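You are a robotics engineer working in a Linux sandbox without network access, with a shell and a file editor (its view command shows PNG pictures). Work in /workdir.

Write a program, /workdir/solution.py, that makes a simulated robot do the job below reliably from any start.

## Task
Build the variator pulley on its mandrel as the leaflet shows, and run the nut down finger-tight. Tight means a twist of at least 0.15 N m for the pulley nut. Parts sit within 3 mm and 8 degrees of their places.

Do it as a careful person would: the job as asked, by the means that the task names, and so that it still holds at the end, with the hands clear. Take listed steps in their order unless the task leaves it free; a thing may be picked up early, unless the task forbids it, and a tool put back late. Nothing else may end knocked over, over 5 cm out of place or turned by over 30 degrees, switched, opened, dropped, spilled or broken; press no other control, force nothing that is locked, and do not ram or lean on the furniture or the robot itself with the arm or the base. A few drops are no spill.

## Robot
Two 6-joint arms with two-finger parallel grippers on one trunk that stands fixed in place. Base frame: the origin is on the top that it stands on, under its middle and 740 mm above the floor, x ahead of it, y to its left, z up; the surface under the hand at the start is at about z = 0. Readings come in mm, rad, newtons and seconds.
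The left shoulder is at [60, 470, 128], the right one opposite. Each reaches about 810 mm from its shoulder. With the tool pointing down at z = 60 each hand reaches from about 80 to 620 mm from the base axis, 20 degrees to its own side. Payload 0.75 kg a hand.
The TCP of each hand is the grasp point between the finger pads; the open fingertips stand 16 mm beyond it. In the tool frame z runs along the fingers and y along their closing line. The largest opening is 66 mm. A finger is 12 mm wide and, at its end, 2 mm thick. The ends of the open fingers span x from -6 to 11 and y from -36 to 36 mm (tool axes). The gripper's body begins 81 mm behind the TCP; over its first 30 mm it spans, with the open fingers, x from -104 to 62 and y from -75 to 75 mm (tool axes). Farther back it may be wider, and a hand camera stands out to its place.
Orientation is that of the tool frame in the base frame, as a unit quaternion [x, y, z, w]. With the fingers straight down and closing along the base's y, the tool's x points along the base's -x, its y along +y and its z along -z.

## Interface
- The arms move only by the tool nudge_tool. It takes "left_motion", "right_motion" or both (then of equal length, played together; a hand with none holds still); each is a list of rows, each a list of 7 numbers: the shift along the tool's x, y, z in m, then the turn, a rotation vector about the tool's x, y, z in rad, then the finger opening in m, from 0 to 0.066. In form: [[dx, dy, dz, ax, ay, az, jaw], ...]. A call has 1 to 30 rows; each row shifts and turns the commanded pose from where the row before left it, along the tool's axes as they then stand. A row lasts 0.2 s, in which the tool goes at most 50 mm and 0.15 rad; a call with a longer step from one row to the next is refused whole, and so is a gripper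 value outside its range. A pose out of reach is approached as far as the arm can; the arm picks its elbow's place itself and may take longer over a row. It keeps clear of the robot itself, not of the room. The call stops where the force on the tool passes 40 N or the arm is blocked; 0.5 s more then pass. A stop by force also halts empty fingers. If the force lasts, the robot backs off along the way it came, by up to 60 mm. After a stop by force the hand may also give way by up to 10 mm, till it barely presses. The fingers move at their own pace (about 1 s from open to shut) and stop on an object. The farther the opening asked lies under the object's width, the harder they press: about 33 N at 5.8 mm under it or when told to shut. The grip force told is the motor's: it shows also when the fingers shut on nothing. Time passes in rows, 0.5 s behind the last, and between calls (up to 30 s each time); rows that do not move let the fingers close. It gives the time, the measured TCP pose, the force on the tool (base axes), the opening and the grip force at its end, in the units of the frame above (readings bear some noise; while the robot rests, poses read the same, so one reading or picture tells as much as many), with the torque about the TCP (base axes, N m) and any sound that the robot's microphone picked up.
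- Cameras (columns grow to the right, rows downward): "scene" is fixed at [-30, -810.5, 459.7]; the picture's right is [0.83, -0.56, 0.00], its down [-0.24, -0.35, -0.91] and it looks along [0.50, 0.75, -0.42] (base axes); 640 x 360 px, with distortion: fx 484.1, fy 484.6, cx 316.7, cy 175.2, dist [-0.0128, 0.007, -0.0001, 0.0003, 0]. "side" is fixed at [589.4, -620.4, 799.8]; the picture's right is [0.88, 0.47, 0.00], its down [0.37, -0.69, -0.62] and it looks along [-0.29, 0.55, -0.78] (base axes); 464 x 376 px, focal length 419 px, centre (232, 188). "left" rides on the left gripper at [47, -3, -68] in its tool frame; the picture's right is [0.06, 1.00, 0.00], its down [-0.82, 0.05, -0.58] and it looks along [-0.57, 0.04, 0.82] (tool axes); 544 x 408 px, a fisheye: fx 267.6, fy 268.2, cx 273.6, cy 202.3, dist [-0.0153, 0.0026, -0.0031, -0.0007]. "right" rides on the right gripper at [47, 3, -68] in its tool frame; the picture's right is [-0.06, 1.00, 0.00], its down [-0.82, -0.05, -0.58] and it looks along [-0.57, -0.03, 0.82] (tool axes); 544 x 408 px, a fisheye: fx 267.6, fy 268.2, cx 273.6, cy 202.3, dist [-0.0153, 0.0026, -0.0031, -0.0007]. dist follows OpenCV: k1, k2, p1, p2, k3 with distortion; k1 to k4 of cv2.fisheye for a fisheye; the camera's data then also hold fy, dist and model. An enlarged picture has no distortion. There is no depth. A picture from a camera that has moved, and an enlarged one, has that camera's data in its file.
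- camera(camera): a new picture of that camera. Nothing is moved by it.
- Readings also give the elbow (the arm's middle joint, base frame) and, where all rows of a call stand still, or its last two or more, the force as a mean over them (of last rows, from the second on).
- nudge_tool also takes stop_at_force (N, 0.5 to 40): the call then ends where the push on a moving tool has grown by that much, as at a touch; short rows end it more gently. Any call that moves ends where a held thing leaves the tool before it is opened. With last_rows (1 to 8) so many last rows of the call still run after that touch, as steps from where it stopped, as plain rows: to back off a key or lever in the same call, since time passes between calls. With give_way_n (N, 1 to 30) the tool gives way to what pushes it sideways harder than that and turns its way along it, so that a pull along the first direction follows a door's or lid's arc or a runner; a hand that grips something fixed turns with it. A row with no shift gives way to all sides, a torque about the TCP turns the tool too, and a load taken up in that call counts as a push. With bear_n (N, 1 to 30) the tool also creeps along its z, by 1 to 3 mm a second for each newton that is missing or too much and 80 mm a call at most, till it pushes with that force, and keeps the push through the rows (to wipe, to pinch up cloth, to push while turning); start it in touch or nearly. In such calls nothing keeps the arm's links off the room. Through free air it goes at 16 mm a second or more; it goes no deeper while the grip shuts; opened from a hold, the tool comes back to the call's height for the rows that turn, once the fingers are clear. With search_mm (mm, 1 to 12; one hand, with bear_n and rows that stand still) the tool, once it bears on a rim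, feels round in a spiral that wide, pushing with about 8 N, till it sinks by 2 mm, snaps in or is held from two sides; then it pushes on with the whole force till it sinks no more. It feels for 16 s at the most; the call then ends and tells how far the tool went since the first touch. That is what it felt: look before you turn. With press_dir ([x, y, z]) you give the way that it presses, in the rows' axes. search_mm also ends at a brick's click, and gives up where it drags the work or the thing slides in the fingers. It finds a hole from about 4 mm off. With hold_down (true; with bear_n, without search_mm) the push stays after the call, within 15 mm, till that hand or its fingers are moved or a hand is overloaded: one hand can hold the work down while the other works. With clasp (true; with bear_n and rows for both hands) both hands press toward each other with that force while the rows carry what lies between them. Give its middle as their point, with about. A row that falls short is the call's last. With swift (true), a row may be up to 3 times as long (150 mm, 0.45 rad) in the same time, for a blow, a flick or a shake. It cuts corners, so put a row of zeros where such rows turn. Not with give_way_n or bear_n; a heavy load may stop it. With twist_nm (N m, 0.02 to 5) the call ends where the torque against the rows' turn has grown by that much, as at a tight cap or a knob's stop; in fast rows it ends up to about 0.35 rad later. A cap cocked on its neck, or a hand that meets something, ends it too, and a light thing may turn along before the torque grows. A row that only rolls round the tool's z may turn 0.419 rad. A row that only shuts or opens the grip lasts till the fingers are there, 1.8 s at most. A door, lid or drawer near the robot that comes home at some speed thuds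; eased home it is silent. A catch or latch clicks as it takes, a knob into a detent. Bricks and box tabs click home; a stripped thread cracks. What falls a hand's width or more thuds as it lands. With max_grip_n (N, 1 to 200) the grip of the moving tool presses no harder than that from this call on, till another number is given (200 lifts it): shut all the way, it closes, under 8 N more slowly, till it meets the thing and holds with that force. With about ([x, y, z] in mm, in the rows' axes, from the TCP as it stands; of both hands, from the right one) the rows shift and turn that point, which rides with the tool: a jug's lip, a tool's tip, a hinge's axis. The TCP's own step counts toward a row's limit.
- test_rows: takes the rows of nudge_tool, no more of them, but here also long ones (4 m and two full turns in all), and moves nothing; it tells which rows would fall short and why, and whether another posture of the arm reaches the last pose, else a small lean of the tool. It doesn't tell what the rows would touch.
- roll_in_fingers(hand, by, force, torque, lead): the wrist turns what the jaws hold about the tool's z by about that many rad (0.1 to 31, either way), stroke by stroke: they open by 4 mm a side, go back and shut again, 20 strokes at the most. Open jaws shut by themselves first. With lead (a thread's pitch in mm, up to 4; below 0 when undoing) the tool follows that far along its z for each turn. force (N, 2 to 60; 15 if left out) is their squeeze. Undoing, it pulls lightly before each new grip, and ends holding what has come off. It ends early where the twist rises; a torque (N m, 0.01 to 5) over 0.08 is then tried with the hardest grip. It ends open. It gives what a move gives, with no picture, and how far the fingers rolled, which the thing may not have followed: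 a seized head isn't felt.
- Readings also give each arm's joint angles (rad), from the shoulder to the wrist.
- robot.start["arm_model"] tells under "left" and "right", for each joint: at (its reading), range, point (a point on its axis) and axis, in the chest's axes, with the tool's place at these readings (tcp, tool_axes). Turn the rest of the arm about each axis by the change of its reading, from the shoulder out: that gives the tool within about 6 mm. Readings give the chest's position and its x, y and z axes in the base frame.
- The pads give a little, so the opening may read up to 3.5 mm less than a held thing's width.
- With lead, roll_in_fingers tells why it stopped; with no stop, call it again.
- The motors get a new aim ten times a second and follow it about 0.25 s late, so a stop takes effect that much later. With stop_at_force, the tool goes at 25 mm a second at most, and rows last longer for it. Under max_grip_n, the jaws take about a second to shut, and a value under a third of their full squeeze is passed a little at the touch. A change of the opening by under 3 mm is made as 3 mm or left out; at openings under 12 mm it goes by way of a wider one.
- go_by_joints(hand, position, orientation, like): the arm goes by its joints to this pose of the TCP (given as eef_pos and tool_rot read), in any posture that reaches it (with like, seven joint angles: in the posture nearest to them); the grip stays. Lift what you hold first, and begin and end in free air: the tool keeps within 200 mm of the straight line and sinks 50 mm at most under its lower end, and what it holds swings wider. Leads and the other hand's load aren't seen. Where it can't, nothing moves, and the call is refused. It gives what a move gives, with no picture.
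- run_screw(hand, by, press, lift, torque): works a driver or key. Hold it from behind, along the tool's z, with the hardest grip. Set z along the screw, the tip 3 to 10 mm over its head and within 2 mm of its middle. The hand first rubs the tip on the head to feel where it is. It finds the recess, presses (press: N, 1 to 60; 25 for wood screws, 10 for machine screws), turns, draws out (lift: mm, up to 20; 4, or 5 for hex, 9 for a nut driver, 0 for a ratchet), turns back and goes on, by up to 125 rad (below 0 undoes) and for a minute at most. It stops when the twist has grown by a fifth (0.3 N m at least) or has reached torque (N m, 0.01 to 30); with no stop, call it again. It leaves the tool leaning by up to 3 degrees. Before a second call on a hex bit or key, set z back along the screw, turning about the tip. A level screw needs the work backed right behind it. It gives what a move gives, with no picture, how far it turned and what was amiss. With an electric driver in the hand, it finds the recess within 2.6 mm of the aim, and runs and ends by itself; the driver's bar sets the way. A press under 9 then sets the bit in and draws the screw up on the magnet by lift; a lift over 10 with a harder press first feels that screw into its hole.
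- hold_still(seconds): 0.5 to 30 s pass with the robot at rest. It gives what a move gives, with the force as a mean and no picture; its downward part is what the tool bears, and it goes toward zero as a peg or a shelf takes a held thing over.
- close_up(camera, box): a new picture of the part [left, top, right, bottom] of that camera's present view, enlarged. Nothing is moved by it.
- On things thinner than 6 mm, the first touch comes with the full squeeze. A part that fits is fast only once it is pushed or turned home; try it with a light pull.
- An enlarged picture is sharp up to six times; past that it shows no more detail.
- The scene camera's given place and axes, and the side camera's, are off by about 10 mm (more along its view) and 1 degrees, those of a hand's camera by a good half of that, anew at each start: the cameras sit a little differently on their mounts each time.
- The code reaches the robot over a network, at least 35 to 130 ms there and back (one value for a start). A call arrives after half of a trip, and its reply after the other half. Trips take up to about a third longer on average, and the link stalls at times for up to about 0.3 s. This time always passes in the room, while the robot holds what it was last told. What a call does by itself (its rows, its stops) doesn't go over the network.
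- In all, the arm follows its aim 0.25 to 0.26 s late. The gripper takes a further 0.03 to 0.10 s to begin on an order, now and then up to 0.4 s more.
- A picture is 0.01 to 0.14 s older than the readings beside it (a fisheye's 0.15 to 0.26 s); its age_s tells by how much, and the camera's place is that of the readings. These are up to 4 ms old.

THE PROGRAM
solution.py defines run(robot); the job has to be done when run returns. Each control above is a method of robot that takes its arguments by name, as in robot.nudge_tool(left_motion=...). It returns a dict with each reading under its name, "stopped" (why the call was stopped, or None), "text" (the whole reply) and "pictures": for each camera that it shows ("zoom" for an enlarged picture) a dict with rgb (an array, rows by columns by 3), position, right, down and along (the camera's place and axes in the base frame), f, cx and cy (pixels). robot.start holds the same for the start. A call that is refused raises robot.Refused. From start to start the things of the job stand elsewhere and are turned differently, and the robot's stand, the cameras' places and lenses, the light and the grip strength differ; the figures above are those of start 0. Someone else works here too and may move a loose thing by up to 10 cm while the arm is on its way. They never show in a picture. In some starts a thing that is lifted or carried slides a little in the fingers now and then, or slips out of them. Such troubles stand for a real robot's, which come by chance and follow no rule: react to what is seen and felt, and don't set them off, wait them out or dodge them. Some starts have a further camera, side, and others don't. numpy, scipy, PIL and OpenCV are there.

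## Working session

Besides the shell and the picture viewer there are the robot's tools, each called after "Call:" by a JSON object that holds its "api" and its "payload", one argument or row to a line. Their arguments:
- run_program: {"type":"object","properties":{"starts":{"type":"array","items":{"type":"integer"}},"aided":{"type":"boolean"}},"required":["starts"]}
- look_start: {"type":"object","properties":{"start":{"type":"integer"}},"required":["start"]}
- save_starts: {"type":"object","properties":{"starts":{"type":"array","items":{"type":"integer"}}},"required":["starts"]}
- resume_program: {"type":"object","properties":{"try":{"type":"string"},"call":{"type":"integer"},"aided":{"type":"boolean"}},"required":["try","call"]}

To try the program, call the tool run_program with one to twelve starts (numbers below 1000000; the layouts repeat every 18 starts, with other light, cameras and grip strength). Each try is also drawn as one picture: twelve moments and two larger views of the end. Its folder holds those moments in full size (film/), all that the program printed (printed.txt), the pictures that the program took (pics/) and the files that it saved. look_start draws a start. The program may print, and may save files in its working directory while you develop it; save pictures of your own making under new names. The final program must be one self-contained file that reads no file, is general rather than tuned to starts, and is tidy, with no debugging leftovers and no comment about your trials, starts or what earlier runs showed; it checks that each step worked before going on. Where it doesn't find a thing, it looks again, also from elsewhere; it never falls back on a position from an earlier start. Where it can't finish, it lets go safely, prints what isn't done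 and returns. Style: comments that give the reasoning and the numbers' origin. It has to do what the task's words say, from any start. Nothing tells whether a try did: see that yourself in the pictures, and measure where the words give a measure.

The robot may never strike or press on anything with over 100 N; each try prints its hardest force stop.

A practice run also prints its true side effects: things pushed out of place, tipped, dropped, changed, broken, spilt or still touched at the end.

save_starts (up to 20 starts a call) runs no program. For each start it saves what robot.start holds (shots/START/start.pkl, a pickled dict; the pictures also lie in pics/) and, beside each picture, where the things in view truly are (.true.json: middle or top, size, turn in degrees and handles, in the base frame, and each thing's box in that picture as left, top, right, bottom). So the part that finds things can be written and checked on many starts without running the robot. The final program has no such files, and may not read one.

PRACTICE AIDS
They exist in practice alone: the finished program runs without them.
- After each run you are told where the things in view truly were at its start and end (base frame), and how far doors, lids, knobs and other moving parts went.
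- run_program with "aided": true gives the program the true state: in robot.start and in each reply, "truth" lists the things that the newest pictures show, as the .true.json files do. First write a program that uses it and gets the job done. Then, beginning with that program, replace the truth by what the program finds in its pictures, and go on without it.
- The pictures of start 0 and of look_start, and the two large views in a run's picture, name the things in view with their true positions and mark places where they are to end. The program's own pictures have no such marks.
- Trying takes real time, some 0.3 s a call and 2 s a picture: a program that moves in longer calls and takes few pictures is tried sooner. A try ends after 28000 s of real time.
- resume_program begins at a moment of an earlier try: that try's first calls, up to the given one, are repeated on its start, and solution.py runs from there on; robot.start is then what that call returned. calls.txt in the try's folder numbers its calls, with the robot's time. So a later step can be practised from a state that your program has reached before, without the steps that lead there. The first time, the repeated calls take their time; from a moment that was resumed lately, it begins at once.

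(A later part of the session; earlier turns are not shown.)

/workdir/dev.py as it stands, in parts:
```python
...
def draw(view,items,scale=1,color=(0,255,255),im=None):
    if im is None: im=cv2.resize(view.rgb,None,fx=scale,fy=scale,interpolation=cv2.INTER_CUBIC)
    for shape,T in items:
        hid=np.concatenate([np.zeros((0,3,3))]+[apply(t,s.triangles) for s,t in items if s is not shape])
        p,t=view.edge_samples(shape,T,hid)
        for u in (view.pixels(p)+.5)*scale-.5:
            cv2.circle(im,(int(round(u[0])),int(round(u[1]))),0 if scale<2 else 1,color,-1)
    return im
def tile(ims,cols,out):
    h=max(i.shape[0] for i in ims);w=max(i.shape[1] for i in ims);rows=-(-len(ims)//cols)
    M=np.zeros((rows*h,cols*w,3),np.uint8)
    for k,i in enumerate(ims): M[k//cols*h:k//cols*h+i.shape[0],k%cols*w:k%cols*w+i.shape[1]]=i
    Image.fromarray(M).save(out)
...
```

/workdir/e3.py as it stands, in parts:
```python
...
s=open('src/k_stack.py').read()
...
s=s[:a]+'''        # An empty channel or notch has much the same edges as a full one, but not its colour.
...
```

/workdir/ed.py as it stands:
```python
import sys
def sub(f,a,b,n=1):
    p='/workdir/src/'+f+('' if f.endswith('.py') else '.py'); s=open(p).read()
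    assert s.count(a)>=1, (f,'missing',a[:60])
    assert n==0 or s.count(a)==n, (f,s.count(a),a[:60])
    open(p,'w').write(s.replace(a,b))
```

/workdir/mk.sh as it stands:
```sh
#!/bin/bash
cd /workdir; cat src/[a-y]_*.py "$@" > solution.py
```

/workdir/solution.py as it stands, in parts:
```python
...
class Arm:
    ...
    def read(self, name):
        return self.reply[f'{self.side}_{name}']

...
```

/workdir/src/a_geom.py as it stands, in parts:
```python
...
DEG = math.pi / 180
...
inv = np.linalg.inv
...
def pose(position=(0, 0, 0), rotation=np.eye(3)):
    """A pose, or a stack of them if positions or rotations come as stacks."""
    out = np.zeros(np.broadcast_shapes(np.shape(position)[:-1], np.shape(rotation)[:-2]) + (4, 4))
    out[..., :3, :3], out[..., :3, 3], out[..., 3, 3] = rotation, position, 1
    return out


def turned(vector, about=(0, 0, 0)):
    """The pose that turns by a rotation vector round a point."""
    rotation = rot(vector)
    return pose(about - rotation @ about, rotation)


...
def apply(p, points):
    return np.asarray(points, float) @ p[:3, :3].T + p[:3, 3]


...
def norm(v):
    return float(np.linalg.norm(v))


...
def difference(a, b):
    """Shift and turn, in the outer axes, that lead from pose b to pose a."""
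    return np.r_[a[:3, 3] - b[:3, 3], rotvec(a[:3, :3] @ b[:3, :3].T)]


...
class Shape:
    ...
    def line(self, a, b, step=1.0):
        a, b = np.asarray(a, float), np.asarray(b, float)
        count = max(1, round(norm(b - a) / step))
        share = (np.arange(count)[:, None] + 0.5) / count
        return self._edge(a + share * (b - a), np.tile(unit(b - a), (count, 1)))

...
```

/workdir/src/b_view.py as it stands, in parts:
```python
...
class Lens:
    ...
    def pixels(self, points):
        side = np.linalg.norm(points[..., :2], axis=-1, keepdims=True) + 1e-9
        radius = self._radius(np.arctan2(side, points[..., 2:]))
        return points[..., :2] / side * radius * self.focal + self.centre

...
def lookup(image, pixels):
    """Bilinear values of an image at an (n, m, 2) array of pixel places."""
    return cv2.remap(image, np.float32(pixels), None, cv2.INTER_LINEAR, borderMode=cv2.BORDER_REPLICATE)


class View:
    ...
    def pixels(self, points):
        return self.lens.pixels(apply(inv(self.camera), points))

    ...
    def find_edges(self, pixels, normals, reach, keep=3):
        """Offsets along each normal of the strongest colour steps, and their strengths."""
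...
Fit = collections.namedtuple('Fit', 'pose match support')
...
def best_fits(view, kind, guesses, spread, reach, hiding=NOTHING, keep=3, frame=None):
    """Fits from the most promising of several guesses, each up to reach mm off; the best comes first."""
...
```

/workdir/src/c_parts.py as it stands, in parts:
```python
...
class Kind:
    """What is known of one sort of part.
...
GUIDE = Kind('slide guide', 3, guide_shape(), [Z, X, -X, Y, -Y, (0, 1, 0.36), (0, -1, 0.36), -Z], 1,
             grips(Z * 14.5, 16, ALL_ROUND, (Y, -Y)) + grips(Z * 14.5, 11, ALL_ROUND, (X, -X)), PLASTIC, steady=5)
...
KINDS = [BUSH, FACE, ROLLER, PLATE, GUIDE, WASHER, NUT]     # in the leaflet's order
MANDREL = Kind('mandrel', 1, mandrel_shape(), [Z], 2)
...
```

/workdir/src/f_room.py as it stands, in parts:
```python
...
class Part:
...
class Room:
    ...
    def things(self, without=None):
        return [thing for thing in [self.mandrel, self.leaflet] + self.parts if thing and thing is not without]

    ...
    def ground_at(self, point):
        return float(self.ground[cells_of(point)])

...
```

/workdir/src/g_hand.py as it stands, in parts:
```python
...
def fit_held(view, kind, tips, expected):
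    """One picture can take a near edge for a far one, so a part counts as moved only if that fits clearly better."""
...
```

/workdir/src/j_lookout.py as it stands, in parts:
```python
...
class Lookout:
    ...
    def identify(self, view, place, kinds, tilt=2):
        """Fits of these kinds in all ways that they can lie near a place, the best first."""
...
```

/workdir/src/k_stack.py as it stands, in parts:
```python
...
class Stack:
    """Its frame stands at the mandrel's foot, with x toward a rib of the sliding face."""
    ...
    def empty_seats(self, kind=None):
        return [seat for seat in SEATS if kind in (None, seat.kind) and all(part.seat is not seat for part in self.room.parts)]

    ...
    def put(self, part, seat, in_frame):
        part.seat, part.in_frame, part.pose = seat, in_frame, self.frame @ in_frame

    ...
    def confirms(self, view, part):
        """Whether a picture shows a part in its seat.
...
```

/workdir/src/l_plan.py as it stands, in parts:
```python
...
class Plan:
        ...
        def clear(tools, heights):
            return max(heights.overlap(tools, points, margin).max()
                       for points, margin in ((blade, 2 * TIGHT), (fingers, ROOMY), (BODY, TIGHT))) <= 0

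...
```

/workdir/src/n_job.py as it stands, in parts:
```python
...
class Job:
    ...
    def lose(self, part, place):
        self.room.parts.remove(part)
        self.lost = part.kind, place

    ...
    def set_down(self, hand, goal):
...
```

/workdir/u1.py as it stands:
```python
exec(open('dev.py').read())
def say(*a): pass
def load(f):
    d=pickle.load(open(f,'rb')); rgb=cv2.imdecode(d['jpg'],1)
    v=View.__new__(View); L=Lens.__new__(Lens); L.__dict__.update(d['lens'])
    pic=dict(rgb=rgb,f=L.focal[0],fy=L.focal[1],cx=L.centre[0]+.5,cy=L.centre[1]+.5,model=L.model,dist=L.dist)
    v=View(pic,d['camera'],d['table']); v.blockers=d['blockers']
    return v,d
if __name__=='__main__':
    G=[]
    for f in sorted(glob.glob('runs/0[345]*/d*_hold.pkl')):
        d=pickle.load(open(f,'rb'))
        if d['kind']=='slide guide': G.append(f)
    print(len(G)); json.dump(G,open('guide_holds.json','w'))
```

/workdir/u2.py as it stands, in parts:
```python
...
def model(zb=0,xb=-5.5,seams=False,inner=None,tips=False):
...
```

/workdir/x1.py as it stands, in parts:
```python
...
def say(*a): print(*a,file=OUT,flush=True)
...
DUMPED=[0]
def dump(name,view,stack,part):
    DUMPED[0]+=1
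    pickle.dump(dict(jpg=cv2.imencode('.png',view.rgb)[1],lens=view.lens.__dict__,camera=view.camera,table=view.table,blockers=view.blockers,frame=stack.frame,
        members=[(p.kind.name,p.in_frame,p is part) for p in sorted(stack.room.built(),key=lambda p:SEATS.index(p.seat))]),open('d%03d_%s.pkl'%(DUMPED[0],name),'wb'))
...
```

```bash
cd /workdir && cat > e6.py <<'E'
from ed import sub
sub('c_parts','''            for a, b in itertools.pairwise(np.array(track) * (1, s, 1)):
                shape.line(a, b, 0.55)''','''            corners = np.array(track) * (1, s, 1)
            for a, b in zip(corners, corners[1:]):
                shape.line(a, b, 0.55)''')
sub('b_view','''    def tints(self, pixels):''','''    def burnt_out(self, pixels):
        """Which places are overexposed all round, in two colours or more."""
        around = pixels[:, None] + np.array([(0, 0), (2, 2), (2, -2), (-2, 2), (-2, -2)])
        return np.median(lookup(self.tone, around) ** 2 - 4, axis=2).min(axis=1) > 249

    def tints(self, pixels):''')
sub('b_view','''                found.append((np.c_[slope, np.cross(apply(inv(frame), points), slope)], trust,
                              *view.find_edges(pixels, normals, reach)))''','''                found.append((np.c_[slope, np.cross(apply(inv(frame), points), slope)], trust, view.burnt_out(pixels),
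                              *view.find_edges(pixels, normals, reach)))''')
sub('b_view','''        jacobian, trust, offsets, strengths = (''','''        jacobian, trust, burnt, offsets, strengths = (''')
sub('b_view','''    found = weights.sum(axis=1)
    return Fit(current, float(found.mean()), float(np.sum(found - 0.4)))''','''    found = weights.sum(axis=1)
    counts = np.where(burnt & (found < 0.4), 0.1, 1)        # an edge can hardly show where all is white
    return Fit(current, float(counts @ found / counts.sum()), float(counts @ (found - 0.4)))''')
E
python e6.py; cat > u5.py <<'E'
from u1 import *
import u2
G=json.load(open('guide_holds.json'))
old=Kind('old',3,u2.model(),[Z],1)
R=[]
for f in G:
    v,d=load(f)
    a=fit_held(v,old,d['tips'],d['expected']); b=fit_held(v,GUIDE,d['tips'],d['expected']); c=fit_held(v,GUIDE,d['tips'],d['expected']@turned(Z*math.pi))
    df=difference(inv(d['tips'])@b.pose,inv(d['tips'])@a.pose)
    R.append((f,a.match,a.support,b.match,b.support,c.match,c.support,norm(df[:3]),norm(df[3:])/DEG))
pickle.dump(R,open('v/u5.pkl','wb'))
A=np.array([r[1:] for r in R if 'start134' not in r[0]])
for p in (0,1,5,25,50,75,95,100): print(p,np.percentile(A,p,axis=0))
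for r in R:
    if r[3]<0.6 or r[6]>r[4]-10: print(r[0],np.array(r[1:]))
E
time OMP_NUM_THREADS=1 python u5.py
```

```text
0 [  0.28 -36.43   0.26 -46.85   0.25 -42.39   0.     0.03]
1 [ 0.51 22.89  0.55 37.6   0.45 16.91  0.04  0.08]
5 [ 0.62 44.64  0.71 66.78  0.49 24.09  0.09  0.18]
25 [ 0.69 62.64  0.77 82.9   0.54 36.23  0.29  0.47]
50 [ 0.74 74.11  0.79 92.39  0.59 44.38  0.44  0.86]
75 [  0.78  85.98   0.81 106.61   0.63  54.35   0.86   2.12]
95 [  0.82 103.42   0.83 122.35   0.67  65.     1.86   3.84]
100 [  0.85 116.63   0.85 138.27   0.72  80.57   7.59  37.19]
runs/038_start110/d037_hold.pkl [ 0.84 74.92  0.81 81.09  0.66 80.57  0.25  0.41]
runs/038_start110/d039_hold.pkl [ 0.63 44.66  0.6  40.71  0.65 40.59  0.4   2.01]
runs/038_start118/d045_hold.pkl [ 0.52 33.14  0.47 22.83  0.48 27.55  1.45  0.31]
runs/039_start7/d001_hold.pkl [  0.29 -32.12   0.27 -46.85   0.25 -42.39   2.83   8.48]
runs/039_start7/d002_hold.pkl [  0.28 -36.43   0.26 -41.66   0.29 -36.88   0.08   0.5 ]
runs/050_start25/d042_hold.pkl [ 0.77 82.6   0.64 60.28  0.59 50.57  1.59  5.16]
runs/050_start61/d051_hold.pkl [ 0.72 62.71  0.56 38.38  0.51 31.58  1.27  8.04]
runs/051_start128/d034_hold.pkl [ 0.75 77.9   0.73 64.22  0.7  70.18  0.18  0.47]
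runs/051_start128/d035_hold.pkl [ 0.72 73.74  0.73 75.09  0.67 65.71  0.21  0.34]
runs/051_start134/d035_hold.pkl [ 0.65 45.2   0.59 39.54  0.76 75.46  0.35  0.45]
runs/051_start134/d036_hold.pkl [ 0.69 51.59  0.61 41.97  0.76 74.66  0.33  0.74]
runs/051_start134/d037_hold.pkl [ 0.68 53.71  0.6  41.41  0.8  81.92  0.27  0.45]
runs/051_start134/d038_hold.pkl [  0.65  56.46   0.63  53.98   0.78 110.03   0.73   2.36]
runs/051_start134/d039_hold.pkl [  0.69  67.29   0.68  64.48   0.77 108.51   0.41   1.94]
runs/051_start134/d040_hold.pkl [  0.66  59.84   0.65  59.44   0.8  117.12   0.45   2.1 ]
runs/051_start134/d041_hold.pkl [ 0.61 38.61  0.54 30.1   0.72 66.34  0.35  0.99]
runs/051_start134/d042_hold.pkl [ 0.62 40.1   0.56 34.38  0.75 73.79  0.32  0.55]
runs/051_start134/d043_hold.pkl [ 0.65 46.35  0.59 39.95  0.76 76.17  0.28  0.38]
runs/051_start134/d044_hold.pkl [  0.66  63.1    0.59  52.66   0.77 112.19   0.02   0.08]
runs/051_start134/d045_hold.pkl [  0.65  61.63   0.58  49.81   0.79 120.44   0.11   0.1 ]
runs/051_start134/d046_hold.pkl [  0.66  63.04   0.59  53.21   0.79 120.59   0.43   1.91]
runs/051_start134/d047_hold.pkl [ 0.58 39.11  0.57 41.22  0.75 87.12  0.32  0.33]
runs/051_start134/d048_hold.pkl [ 0.59 40.27  0.58 43.06  0.77 88.69  0.3   0.33]
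runs/051_start134/d049_hold.pkl [ 0.63 50.4   0.61 50.38  0.76 86.11  0.42  0.21]
runs/051_start134/d050_hold.pkl [  0.67  57.56   0.61  49.35   0.82 100.66   0.49   1.55]
runs/051_start134/d051_hold.pkl [ 0.62 45.94  0.54 33.94  0.73 81.04  0.37  0.38]
runs/051_start134/d052_hold.pkl [ 0.66 57.08  0.6  48.18  0.79 97.02  0.51  1.53]
runs/051_start134/d056_hold.pkl [ 0.5  25.66  0.49 26.18  0.73 78.57  0.03  0.19]
runs/051_start134/d057_hold.pkl [  0.55  41.65   0.53  38.47   0.84 102.8    0.03   0.03]
runs/051_start134/d058_hold.pkl [  0.57  44.73   0.56  45.51   0.84 103.33   0.05   0.15]
runs/051_start134/d059_hold.pkl [ 0.64 43.95  0.58 38.46  0.75 68.87  0.33  0.52]
runs/051_start134/d060_hold.pkl [ 0.61 39.26  0.56 33.55  0.74 71.79  0.77  2.58]
runs/051_start134/d061_hold.pkl [ 0.61 38.05  0.59 39.23  0.76 76.93  0.21  0.3 ]
runs/051_start134/d062_hold.pkl [  0.63  54.15   0.66  63.94   0.76 107.63   0.36   0.76]
runs/051_start134/d063_hold.pkl [  0.65  62.11   0.63  57.11   0.79 119.89   0.23   0.66]
runs/051_start134/d064_hold.pkl [  0.67  66.38   0.64  61.31   0.78 115.9    0.38   1.72]
runs/051_start134/d065_hold.pkl [ 0.48 21.04  0.5  26.96  0.81 98.29  0.13  0.2 ]
runs/051_start134/d066_hold.pkl [ 0.5  25.81  0.5  28.7   0.81 98.63  0.19  0.15]
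runs/051_start134/d067_hold.pkl [ 0.47 17.34  0.48 22.99  0.79 94.39  0.3   0.25]
real	2m48.451s
user	2m47.738s
sys	0m0.473s
```

```bash
cd /workdir && cat > u6.py <<'E'
from u1 import *
import u2
old=Kind('old',3,u2.model(),[Z],1)
R=pickle.load(open('v/u5.pkl','rb'))
sel=[r for r in R if 'start134' not in r[0] and '039_' not in r[0] and (r[3]<0.66 or r[7]>2.6 or r[8]>6)]
ims=[]
for r in sel[:15]:
    f=r[0]; print(f,np.array(r[1:]))
    v,d=load(f); a=fit_held(v,old,d['tips'],d['expected']); b=fit_held(v,GUIDE,d['tips'],d['expected'])
    v.rgb=np.uint8(255*(v.rgb/255)**0.7)
    im=draw(v,[(GUIDE.shape,b.pose)],2); im=draw(v,[(old.shape,a.pose)],2,(255,0,0),im); c=np.int32(v.pixels(apply(b.pose,Z*11))*2); r=300
    im=np.pad(im,((r,r),(r,r),(0,0)))[c[1]:c[1]+2*r,c[0]:c[0]+2*r]; ims.append(cv2.resize(im,(400,400),interpolation=cv2.INTER_AREA))
tile(ims,4,'v/m.jpg')
E
OMP_NUM_THREADS=1 python u6.py
```

```text
runs/030_start5/d041_hold.pkl [  0.6   37.73   0.83 104.93   0.49  24.22   3.02   2.12]
runs/038_start109/d036_hold.pkl [ 0.73 70.74  0.81 83.62  0.55 37.31  3.65 16.26]
runs/038_start109/d037_hold.pkl [ 0.74 74.45  0.8  76.39  0.56 35.76  1.65 10.09]
runs/038_start118/d044_hold.pkl [  0.51  30.81   0.79 122.74   0.45  17.01   7.59  37.19]
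runs/038_start118/d045_hold.pkl [ 0.52 33.14  0.47 22.83  0.48 27.55  1.45  0.31]
runs/049_start7/d049_hold.pkl [ 0.52 22.89  0.7  66.01  0.48 23.12  4.77 12.21]
runs/050_start25/d042_hold.pkl [ 0.77 82.6   0.64 60.28  0.59 50.57  1.59  5.16]
runs/050_start43/d045_hold.pkl [ 0.66 48.8   0.78 72.47  0.58 43.09  3.5   7.28]
runs/050_start61/d049_hold.pkl [ 0.51 22.73  0.82 92.15  0.46 17.85  3.12 15.  ]
runs/050_start61/d050_hold.pkl [ 0.69 56.15  0.73 82.41  0.45 15.    0.85 13.19]
runs/050_start61/d051_hold.pkl [ 0.72 62.71  0.56 38.38  0.51 31.58  1.27  8.04]
runs/051_start128/d029_hold.pkl [ 0.68 47.9   0.65 45.47  0.59 31.58  0.23  0.8 ]
runs/051_start135/d037_hold.pkl [ 0.67 64.02  0.77 91.9   0.72 73.53  1.14  6.04]
```

View /workdir/v/m.jpg

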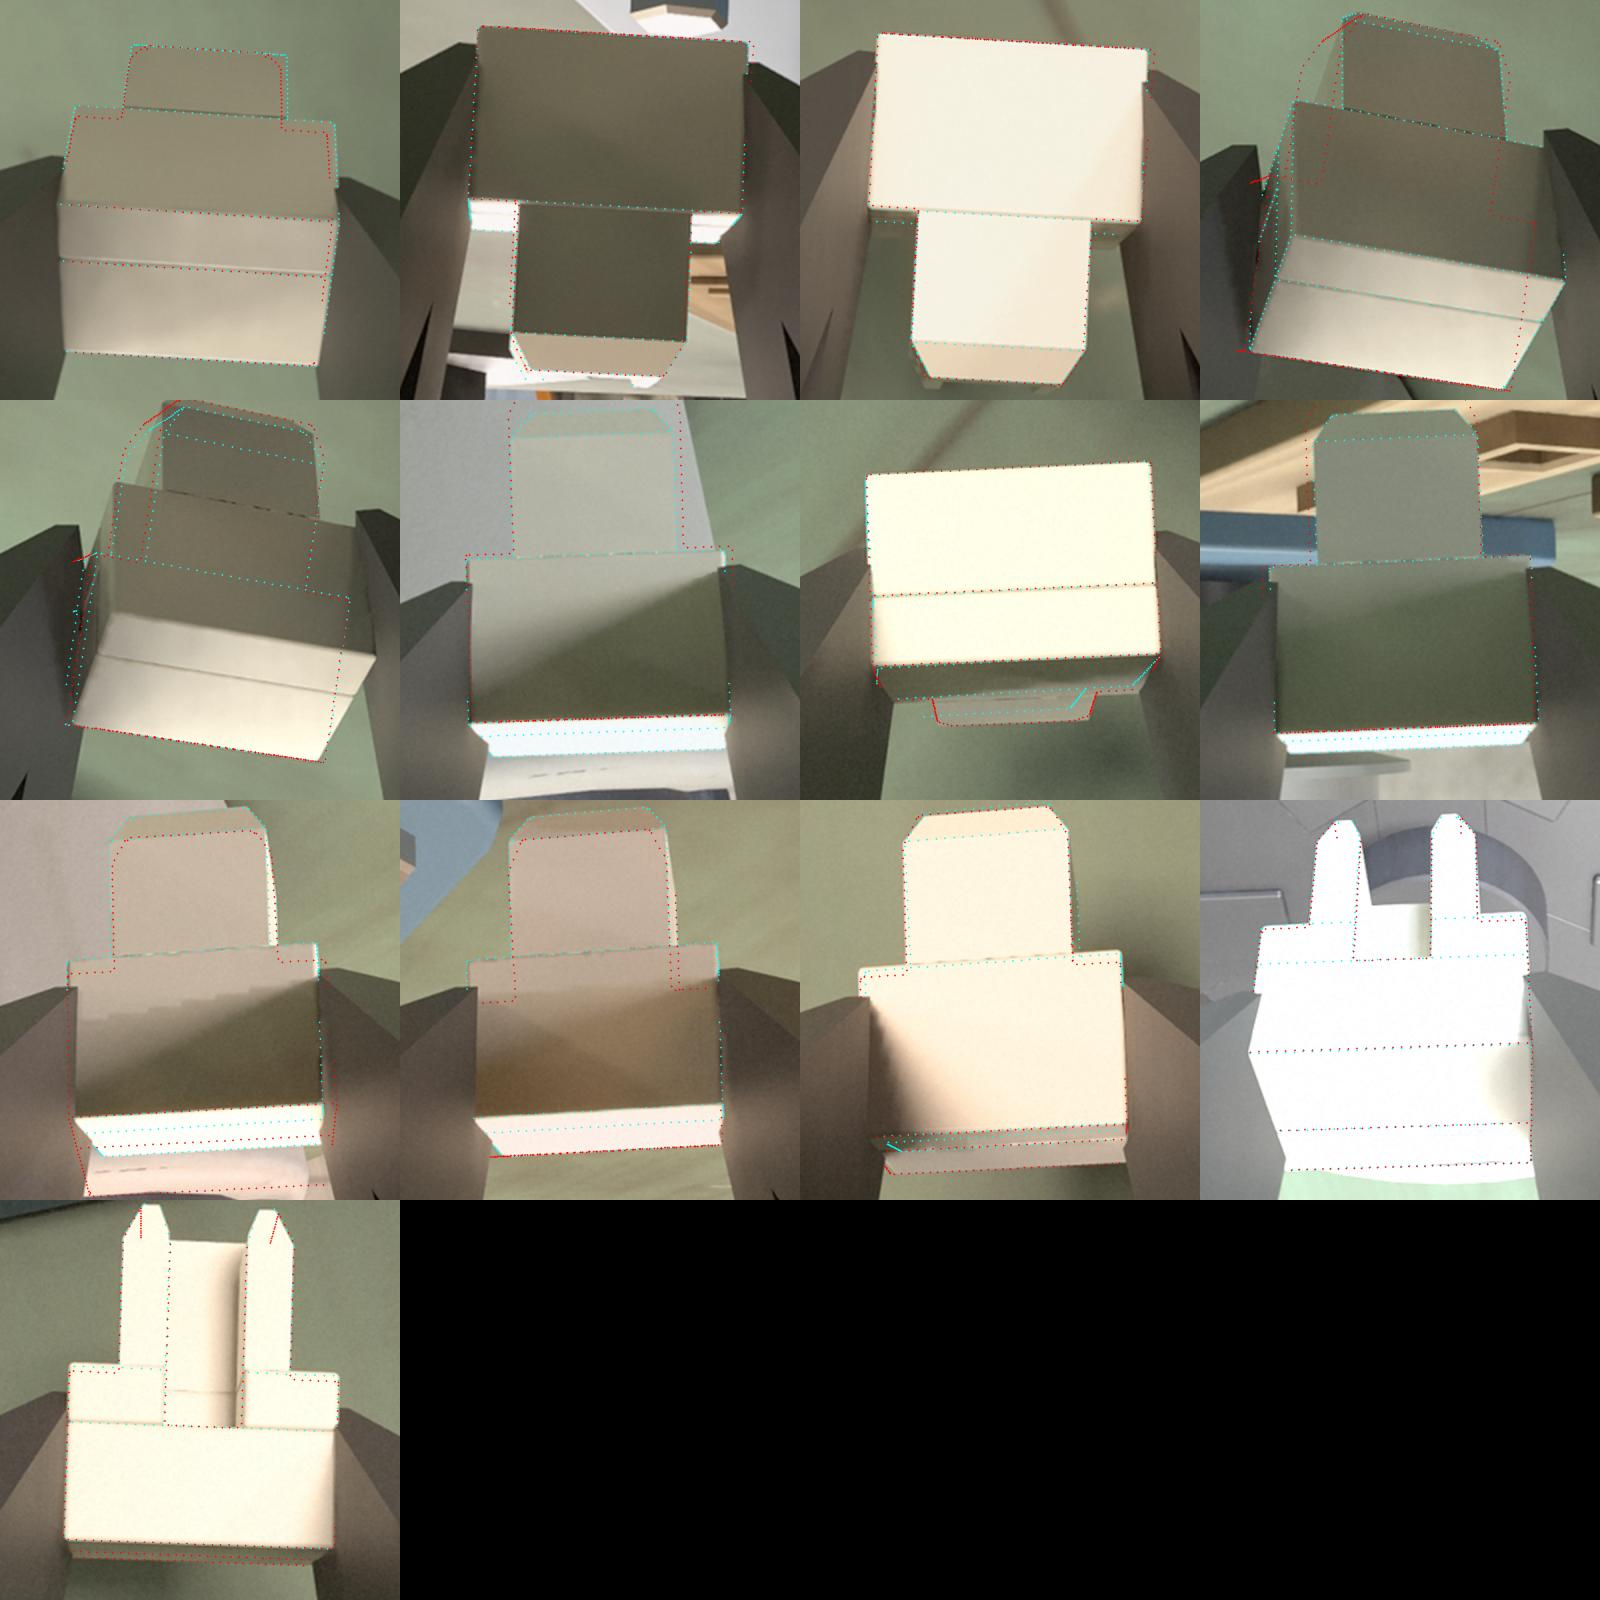

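```bash
cd /workdir && cat > e7.py <<'E'
from ed import sub
sub('j_lookout','''        self.hands, self.room = hands, room

    def chart_table''','''        self.hands, self.room = hands, room
        self.in_vain = []       # places where nothing was made out, and from which sides

    def chart_table''')
sub('j_lookout','''        room, sides, seen, best = self.room, [], [], None
        place = place * (1, 1, 0) + Z * room.ground_at(place)
        for _ in range(3):
            try:''','''        room, seen, best = self.room, [], None
        sides = [side for spot, side in self.in_vain if norm((spot - place)[:2]) < 20]
        for _ in range(3):
            place = place * (1, 1, 0) + Z * room.ground_at(place)
            try:''')
sub('j_lookout','''            found = self.identify(view, place, kinds)
            say(''','''            found = self.identify(view, place, kinds)
            dump_look(view, place, kinds, room)  # DBG
            say(''')
sub('j_lookout','''                seen.append(part)
                if sure and''','''                seen.append(part)
                if norm((part.middle - place)[:2]) > 14:    # at the edge of the search, its rivals may have been missed
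                    place, lead = part.middle, min(lead, 0)
                if sure and''')
sub('j_lookout','''            room.parts.append(best[1])
        return bool(best)''','''            room.parts.append(best[1])
        elif sides:
            self.in_vain.append((place, sides[-1]))
        return bool(best)''')
sub('j_lookout','''                found += [(fit, kind) for fit in best_fits(view, kind, guesses, [reach, reach, 4, lean, lean, 10], reach,
                                                           hiding, keep=3 if len(guesses) > 20 else 2)
                          if all(''','''                spread = [reach, reach, 4, lean, lean, 10]
                fits = best_fits(view, kind, guesses, spread, reach, hiding, keep=3 if len(guesses) > 20 else 2)
                if kind is GUIDE and abs(up[2]) > 0.999:        # on end, its front and back are much alike
                    fits += best_fits(view, kind, [fits[0].pose @ turned(Z * math.pi)], spread, 2, hiding)
                found += [(fit, kind) for fit in fits
                          if all(''')
sub('n_job','''        else:
            self.set_down(hand, goal)
        hand.failures.pop()
''','''        else:
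            part = hand.load
            self.set_down(hand, goal)
            if self.misses > 1 and not self.lost:       # it would not go in, so it may not lie as it seemed to
                self.lose(part, part.middle)
        hand.failures.pop()
''')
sub('n_job','ATTEMPTS = 16 ','ATTEMPTS = 24 ')
E
python e7.py; cat >> x1.py <<'E'
def dump_look(view,place,kinds,room):
    DUMPED[0]+=1
    pickle.dump(dict(jpg=cv2.imencode('.png',view.rgb)[1],lens=view.lens.__dict__,camera=view.camera,table=view.table,blockers=view.blockers,place=place,kinds=[k.name for k in kinds],things=[(p.kind.name,p.pose) for p in room.things()]),open('d%03d_look.pkl'%DUMPED[0],'wb'))
E
cat src/f_room.py | sed -n 1,126p; grep -l "_inspect.pkl" *.py
```

```text
# --------------------------------------------------------------------------
# What stands where, and where a hand fits between it.
# --------------------------------------------------------------------------

CORNER, EXTENT = np.array([-250, -700]), (1100, 1400)    # the mapped piece of table, one cell a mm
TIGHT, ROOMY, PASSING = 1, 4, 14    # mm round the fingers: least, liked, and on the move
BODY_MARGIN = 10                    # more beside the gripper's body, whose shape is known less well; half of it below


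class Setback(Exception):
    """A step didn't work, but another look or another way may."""


class Part:
    def __init__(self, kind, placement):
        self.kind, self.pose = kind, placement
        self.seat = self.in_frame = None        # once it is built in: where, and its pose in the stack's frame

    @property
    def middle(self):
        return apply(self.pose, self.kind.middle)

    @property
    def triangles(self):
        return apply(self.pose, self.kind.shape.triangles)


def triangles_of(parts):
    return np.concatenate([NOTHING] + [part.triangles for part in parts])


def cells_of(points):
    cells = np.clip(np.int32(points[..., :2] - CORNER + 0.5), 0, np.subtract(EXTENT, 1))
    return cells[..., 0], cells[..., 1]


def box_points(low, high, step):
    """Points over the surface of a box."""
    axes = [np.linspace(a, b, math.ceil((b - a) / step) + 1) for a, b in zip(low, high)]
    points = np.array(list(itertools.product(*axes)))
    return points[np.any((points == low) | (points == high), axis=1)]


# The gripper's rail, its motor housing, the camera and the wrist, in the tool's frame.
BODY = np.vstack([box_points((-35, -75, -130), (35, 75, -81), 25), box_points((-108, -30, -150), (-55, 30, -88), 25),
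                  box_points((35, -18, -110), (62, 18, -62), 25), box_points((-50, -50, -250), (50, 50, -130), 34)])


@functools.cache
def finger_points(opening):
    points = []
    for side, back in itertools.product((-1, 1), (0, 3, 6, 10, 15, 21, 28, 38, 50, 65, 80)):
        ring = finger_ring(opening, side, back)
        points.append(Shape().outline(ring, 2.5 + back / 5).points)
        points.append(ring)
    return np.vstack(points)


def stand_triangles(chains):
    """The robot's own feet: a pole that leans back, and a plate with a turret under each arm."""
    shape = Shape().lathe([(46, 0), (46, 42), (0, 42)]).lathe([(28, 42), (28, 600), (0, 600)])
    shape.box((-250, -24, 0), (0, 24, 600))
    for chain in chains:
        foot = Shape().lathe([(122, 0), (122, 20), (0, 20)]).lathe([(72, 20), (72, 170), (0, 170)])
        shape.add(foot.box((-230, -60, 0), (0, 60, 70)), pose(chain.shoulder * (1, 1, 0)))
    return shape.triangles


class Heights:
    """How high things reach over each spot. What is clear at one height is clear above it too."""

    def __init__(self, ground, triangles):
        painted = np.zeros(EXTENT, np.float32)
        tops = triangles[..., 2].max(axis=1)
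        corners = np.int32(np.round((triangles[..., :2] - CORNER)[..., ::-1] * 16))
        for i in np.argsort(tops):
            cv2.fillConvexPoly(painted, corners[i], float(tops[i]), shift=4)
        self.maps = {0: np.maximum(painted, ground)}

    def under(self, points, margin=0):
        if margin not in self.maps:
            corner = round(0.55 * margin - 0.1)       # a square and a diamond make an octagon
            square = cv2.dilate(self.maps[0], np.ones((2 * (margin - corner) + 1,) * 2))
            self.maps[margin] = cv2.dilate(square, cv2.getStructuringElement(cv2.MORPH_CROSS, (3, 3)), iterations=corner)
        return self.maps[margin][cells_of(points)]

    def overlap(self, tools, points, margin):
        """For each of a stack of poses, how much it has to rise for points that ride on it to keep their distance."""
        placed = np.float32(points) @ np.float32(tools[:, :3, :3]).swapaxes(1, 2) + np.float32(tools[:, None, :3, 3])
        return np.max(self.under(placed, margin) + margin - 1 - placed[..., 2], axis=1)

    def hand_overlap(self, tools, opening, margin, leeway=0):
        return np.maximum(self.overlap(tools, finger_points(round(opening)), margin),
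                          self.overlap(tools, BODY, max(margin, ROOMY) + BODY_MARGIN) - BODY_MARGIN / 2 - leeway)


class Room:
    def __init__(self, chains):
        self.stand = stand_triangles(chains)
        self.ground = np.zeros(EXTENT, np.float32)     # the trays, the mandrel's base and the walls
        self.mandrel = self.leaflet = None
        self.parts = []

    def add_tray(self, placement):
        """The bar's ends stand out under a washer that lies on it. They count as higher, so that they aren't gripped."""
        shape = Shape().add(TRAY.shape, np.eye(4))
        for side in (-1, 1):
            shape.box((side * 13, BAR_Y - 5, 0), (side * 21, BAR_Y + 5, 26))
        self.ground = Heights(self.ground, apply(placement, shape.triangles)).maps[0]

    def things(self, without=None):
        return [thing for thing in [self.mandrel, self.leaflet] + self.parts if thing and thing is not without]

    def heights(self, without=None):
        return Heights(self.ground, np.concatenate([self.stand, triangles_of(self.things(without))]))

    def ground_at(self, point):
        return float(self.ground[cells_of(point)])

    def built(self, kind=None):
        return [part for part in self.parts if part.seat and kind in (None, part.kind)]

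    def loose(self, kind):
        return [part for part in self.parts if not part.seat and part.kind is kind]
v1.py
v2.py
v3.py
v4.py
v5.py
y1.py
```

```bash
cd /workdir && cat > u7.py <<'E'
from u1 import *
import sys
def keep(*a): pass
def dump(*a): pass
LOG=[]
def say(*a): LOG.append(a)
import u1
for m in (u1,):
    m.keep=keep; m.dump=dump; m.say=say
KN={k.name:k for k in KINDS}
def build(d,drop=False):
    room=Room.__new__(Room); room.parts=[]; room.leaflet=None; room.mandrel=Part(MANDREL,d['frame'].copy())
    st=Stack(room); st.frame=d['frame'].copy(); target=None
    for name,inf,me in d['members']:
        k=KN[name]; seat=min(st.empty_seats(k),key=lambda s:norm(s.pose[:3,3]-inf[:3,3])); p=Part(k,None); st.put(p,seat,inf); room.parts.append(p)
        if me: target=p
    return st,target
res=[]
for f in sorted(glob.glob('runs/051*/d*_inspect.pkl')+glob.glob('runs/038*/d*_inspect.pkl')):
    d=pickle.load(open(f,'rb'))
    if not any(n=='slide guide' and me for n,_,me in d['members']): continue
    v,d=load(f); st,p=build(d); LOG.clear()
    try: ok=st.confirms(v,p)
    except Setback as e: ok=None
    l=[a for a in LOG if 'SEATED' in a[0]]; c=[a[1] for a in LOG if 'colour' in a[0]]
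    res.append((f,'own',ok,l[0][2:6] if l else None,c))
    for seat in st.empty_seats(GUIDE)[:1]:
        q=Part(GUIDE,None); st.put(q,seat,seat.pose); st.room.parts.append(q); LOG.clear()
        try: ok=st.confirms(v,q)
        except Setback: ok=None
        l=[a for a in LOG if 'SEATED' in a[0]]; c=[a[1] for a in LOG if 'colour' in a[0]]
        res.append((f,'empty',ok,l[0][2:6] if l else None,c))
own=[r for r in res if r[1]=='own']; emp=[r for r in res if r[1]=='empty']
print(len(own),sum(bool(r[2]) for r in own),len(emp),sum(bool(r[2]) for r in emp))
A=np.array([r[3] for r in own if r[2]]); print(np.percentile(A,[0,5,50,95,100],axis=0))
A=np.array([r[3] for r in emp if r[3]]); print(np.percentile(A,[0,5,50,95,100],axis=0))
for r in res:
    if (r[1]=='own')!=bool(r[2]): print(r)
E
time OMP_NUM_THREADS=1 python u7.py
```

```text
71 65 44 0
[[  0.71  78.     0.6    0.  ]
 [  0.78  89.     0.72   0.22]
 [  0.84 103.     1.4    0.9 ]
 [  0.85 143.8    2.3    2.28]
 [  0.86 155.     2.9    4.1 ]]
[[  0.   -10.     0.     0.  ]
 [  0.    -7.4    0.     0.  ]
 [  0.42  17.5    2.8    6.5 ]
 [  0.62  41.85   7.81  22.23]
 [  0.67  56.     9.7   23.4 ]]
('runs/051_start128/d039_inspect.pkl', 'own', np.False_, (np.float64(0.59), 32, 8.2, 15.1), [np.float64(0.74)])
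('runs/051_start128/d040_inspect.pkl', 'own', np.False_, (np.float64(0.0), 42, 2.7, 15.5), [np.float64(0.33)])
('runs/051_start128/d041_inspect.pkl', 'own', np.False_, (np.float64(0.4), -1, 1.8, 8.1), [np.float64(0.61)])
('runs/051_start128/d042_inspect.pkl', 'own', np.False_, (np.float64(0.0), -14, 0.5, 3.0), [np.float64(0.15)])
('runs/051_start128/d043_inspect.pkl', 'own', np.False_, (np.float64(0.45), 14, 4.9, 13.9), [np.float64(0.62)])
('runs/051_start128/d044_inspect.pkl', 'own', np.False_, (np.float64(0.0), -42, 1.7, 3.9), [np.float64(0.17)])
real	3m42.973s
user	2m53.664s
sys	0m49.091s
```

```bash
cd /workdir && ./mk.sh x1.py && python -c "import ast;ast.parse(open('solution.py').read())"
```

```text
(no output)
```

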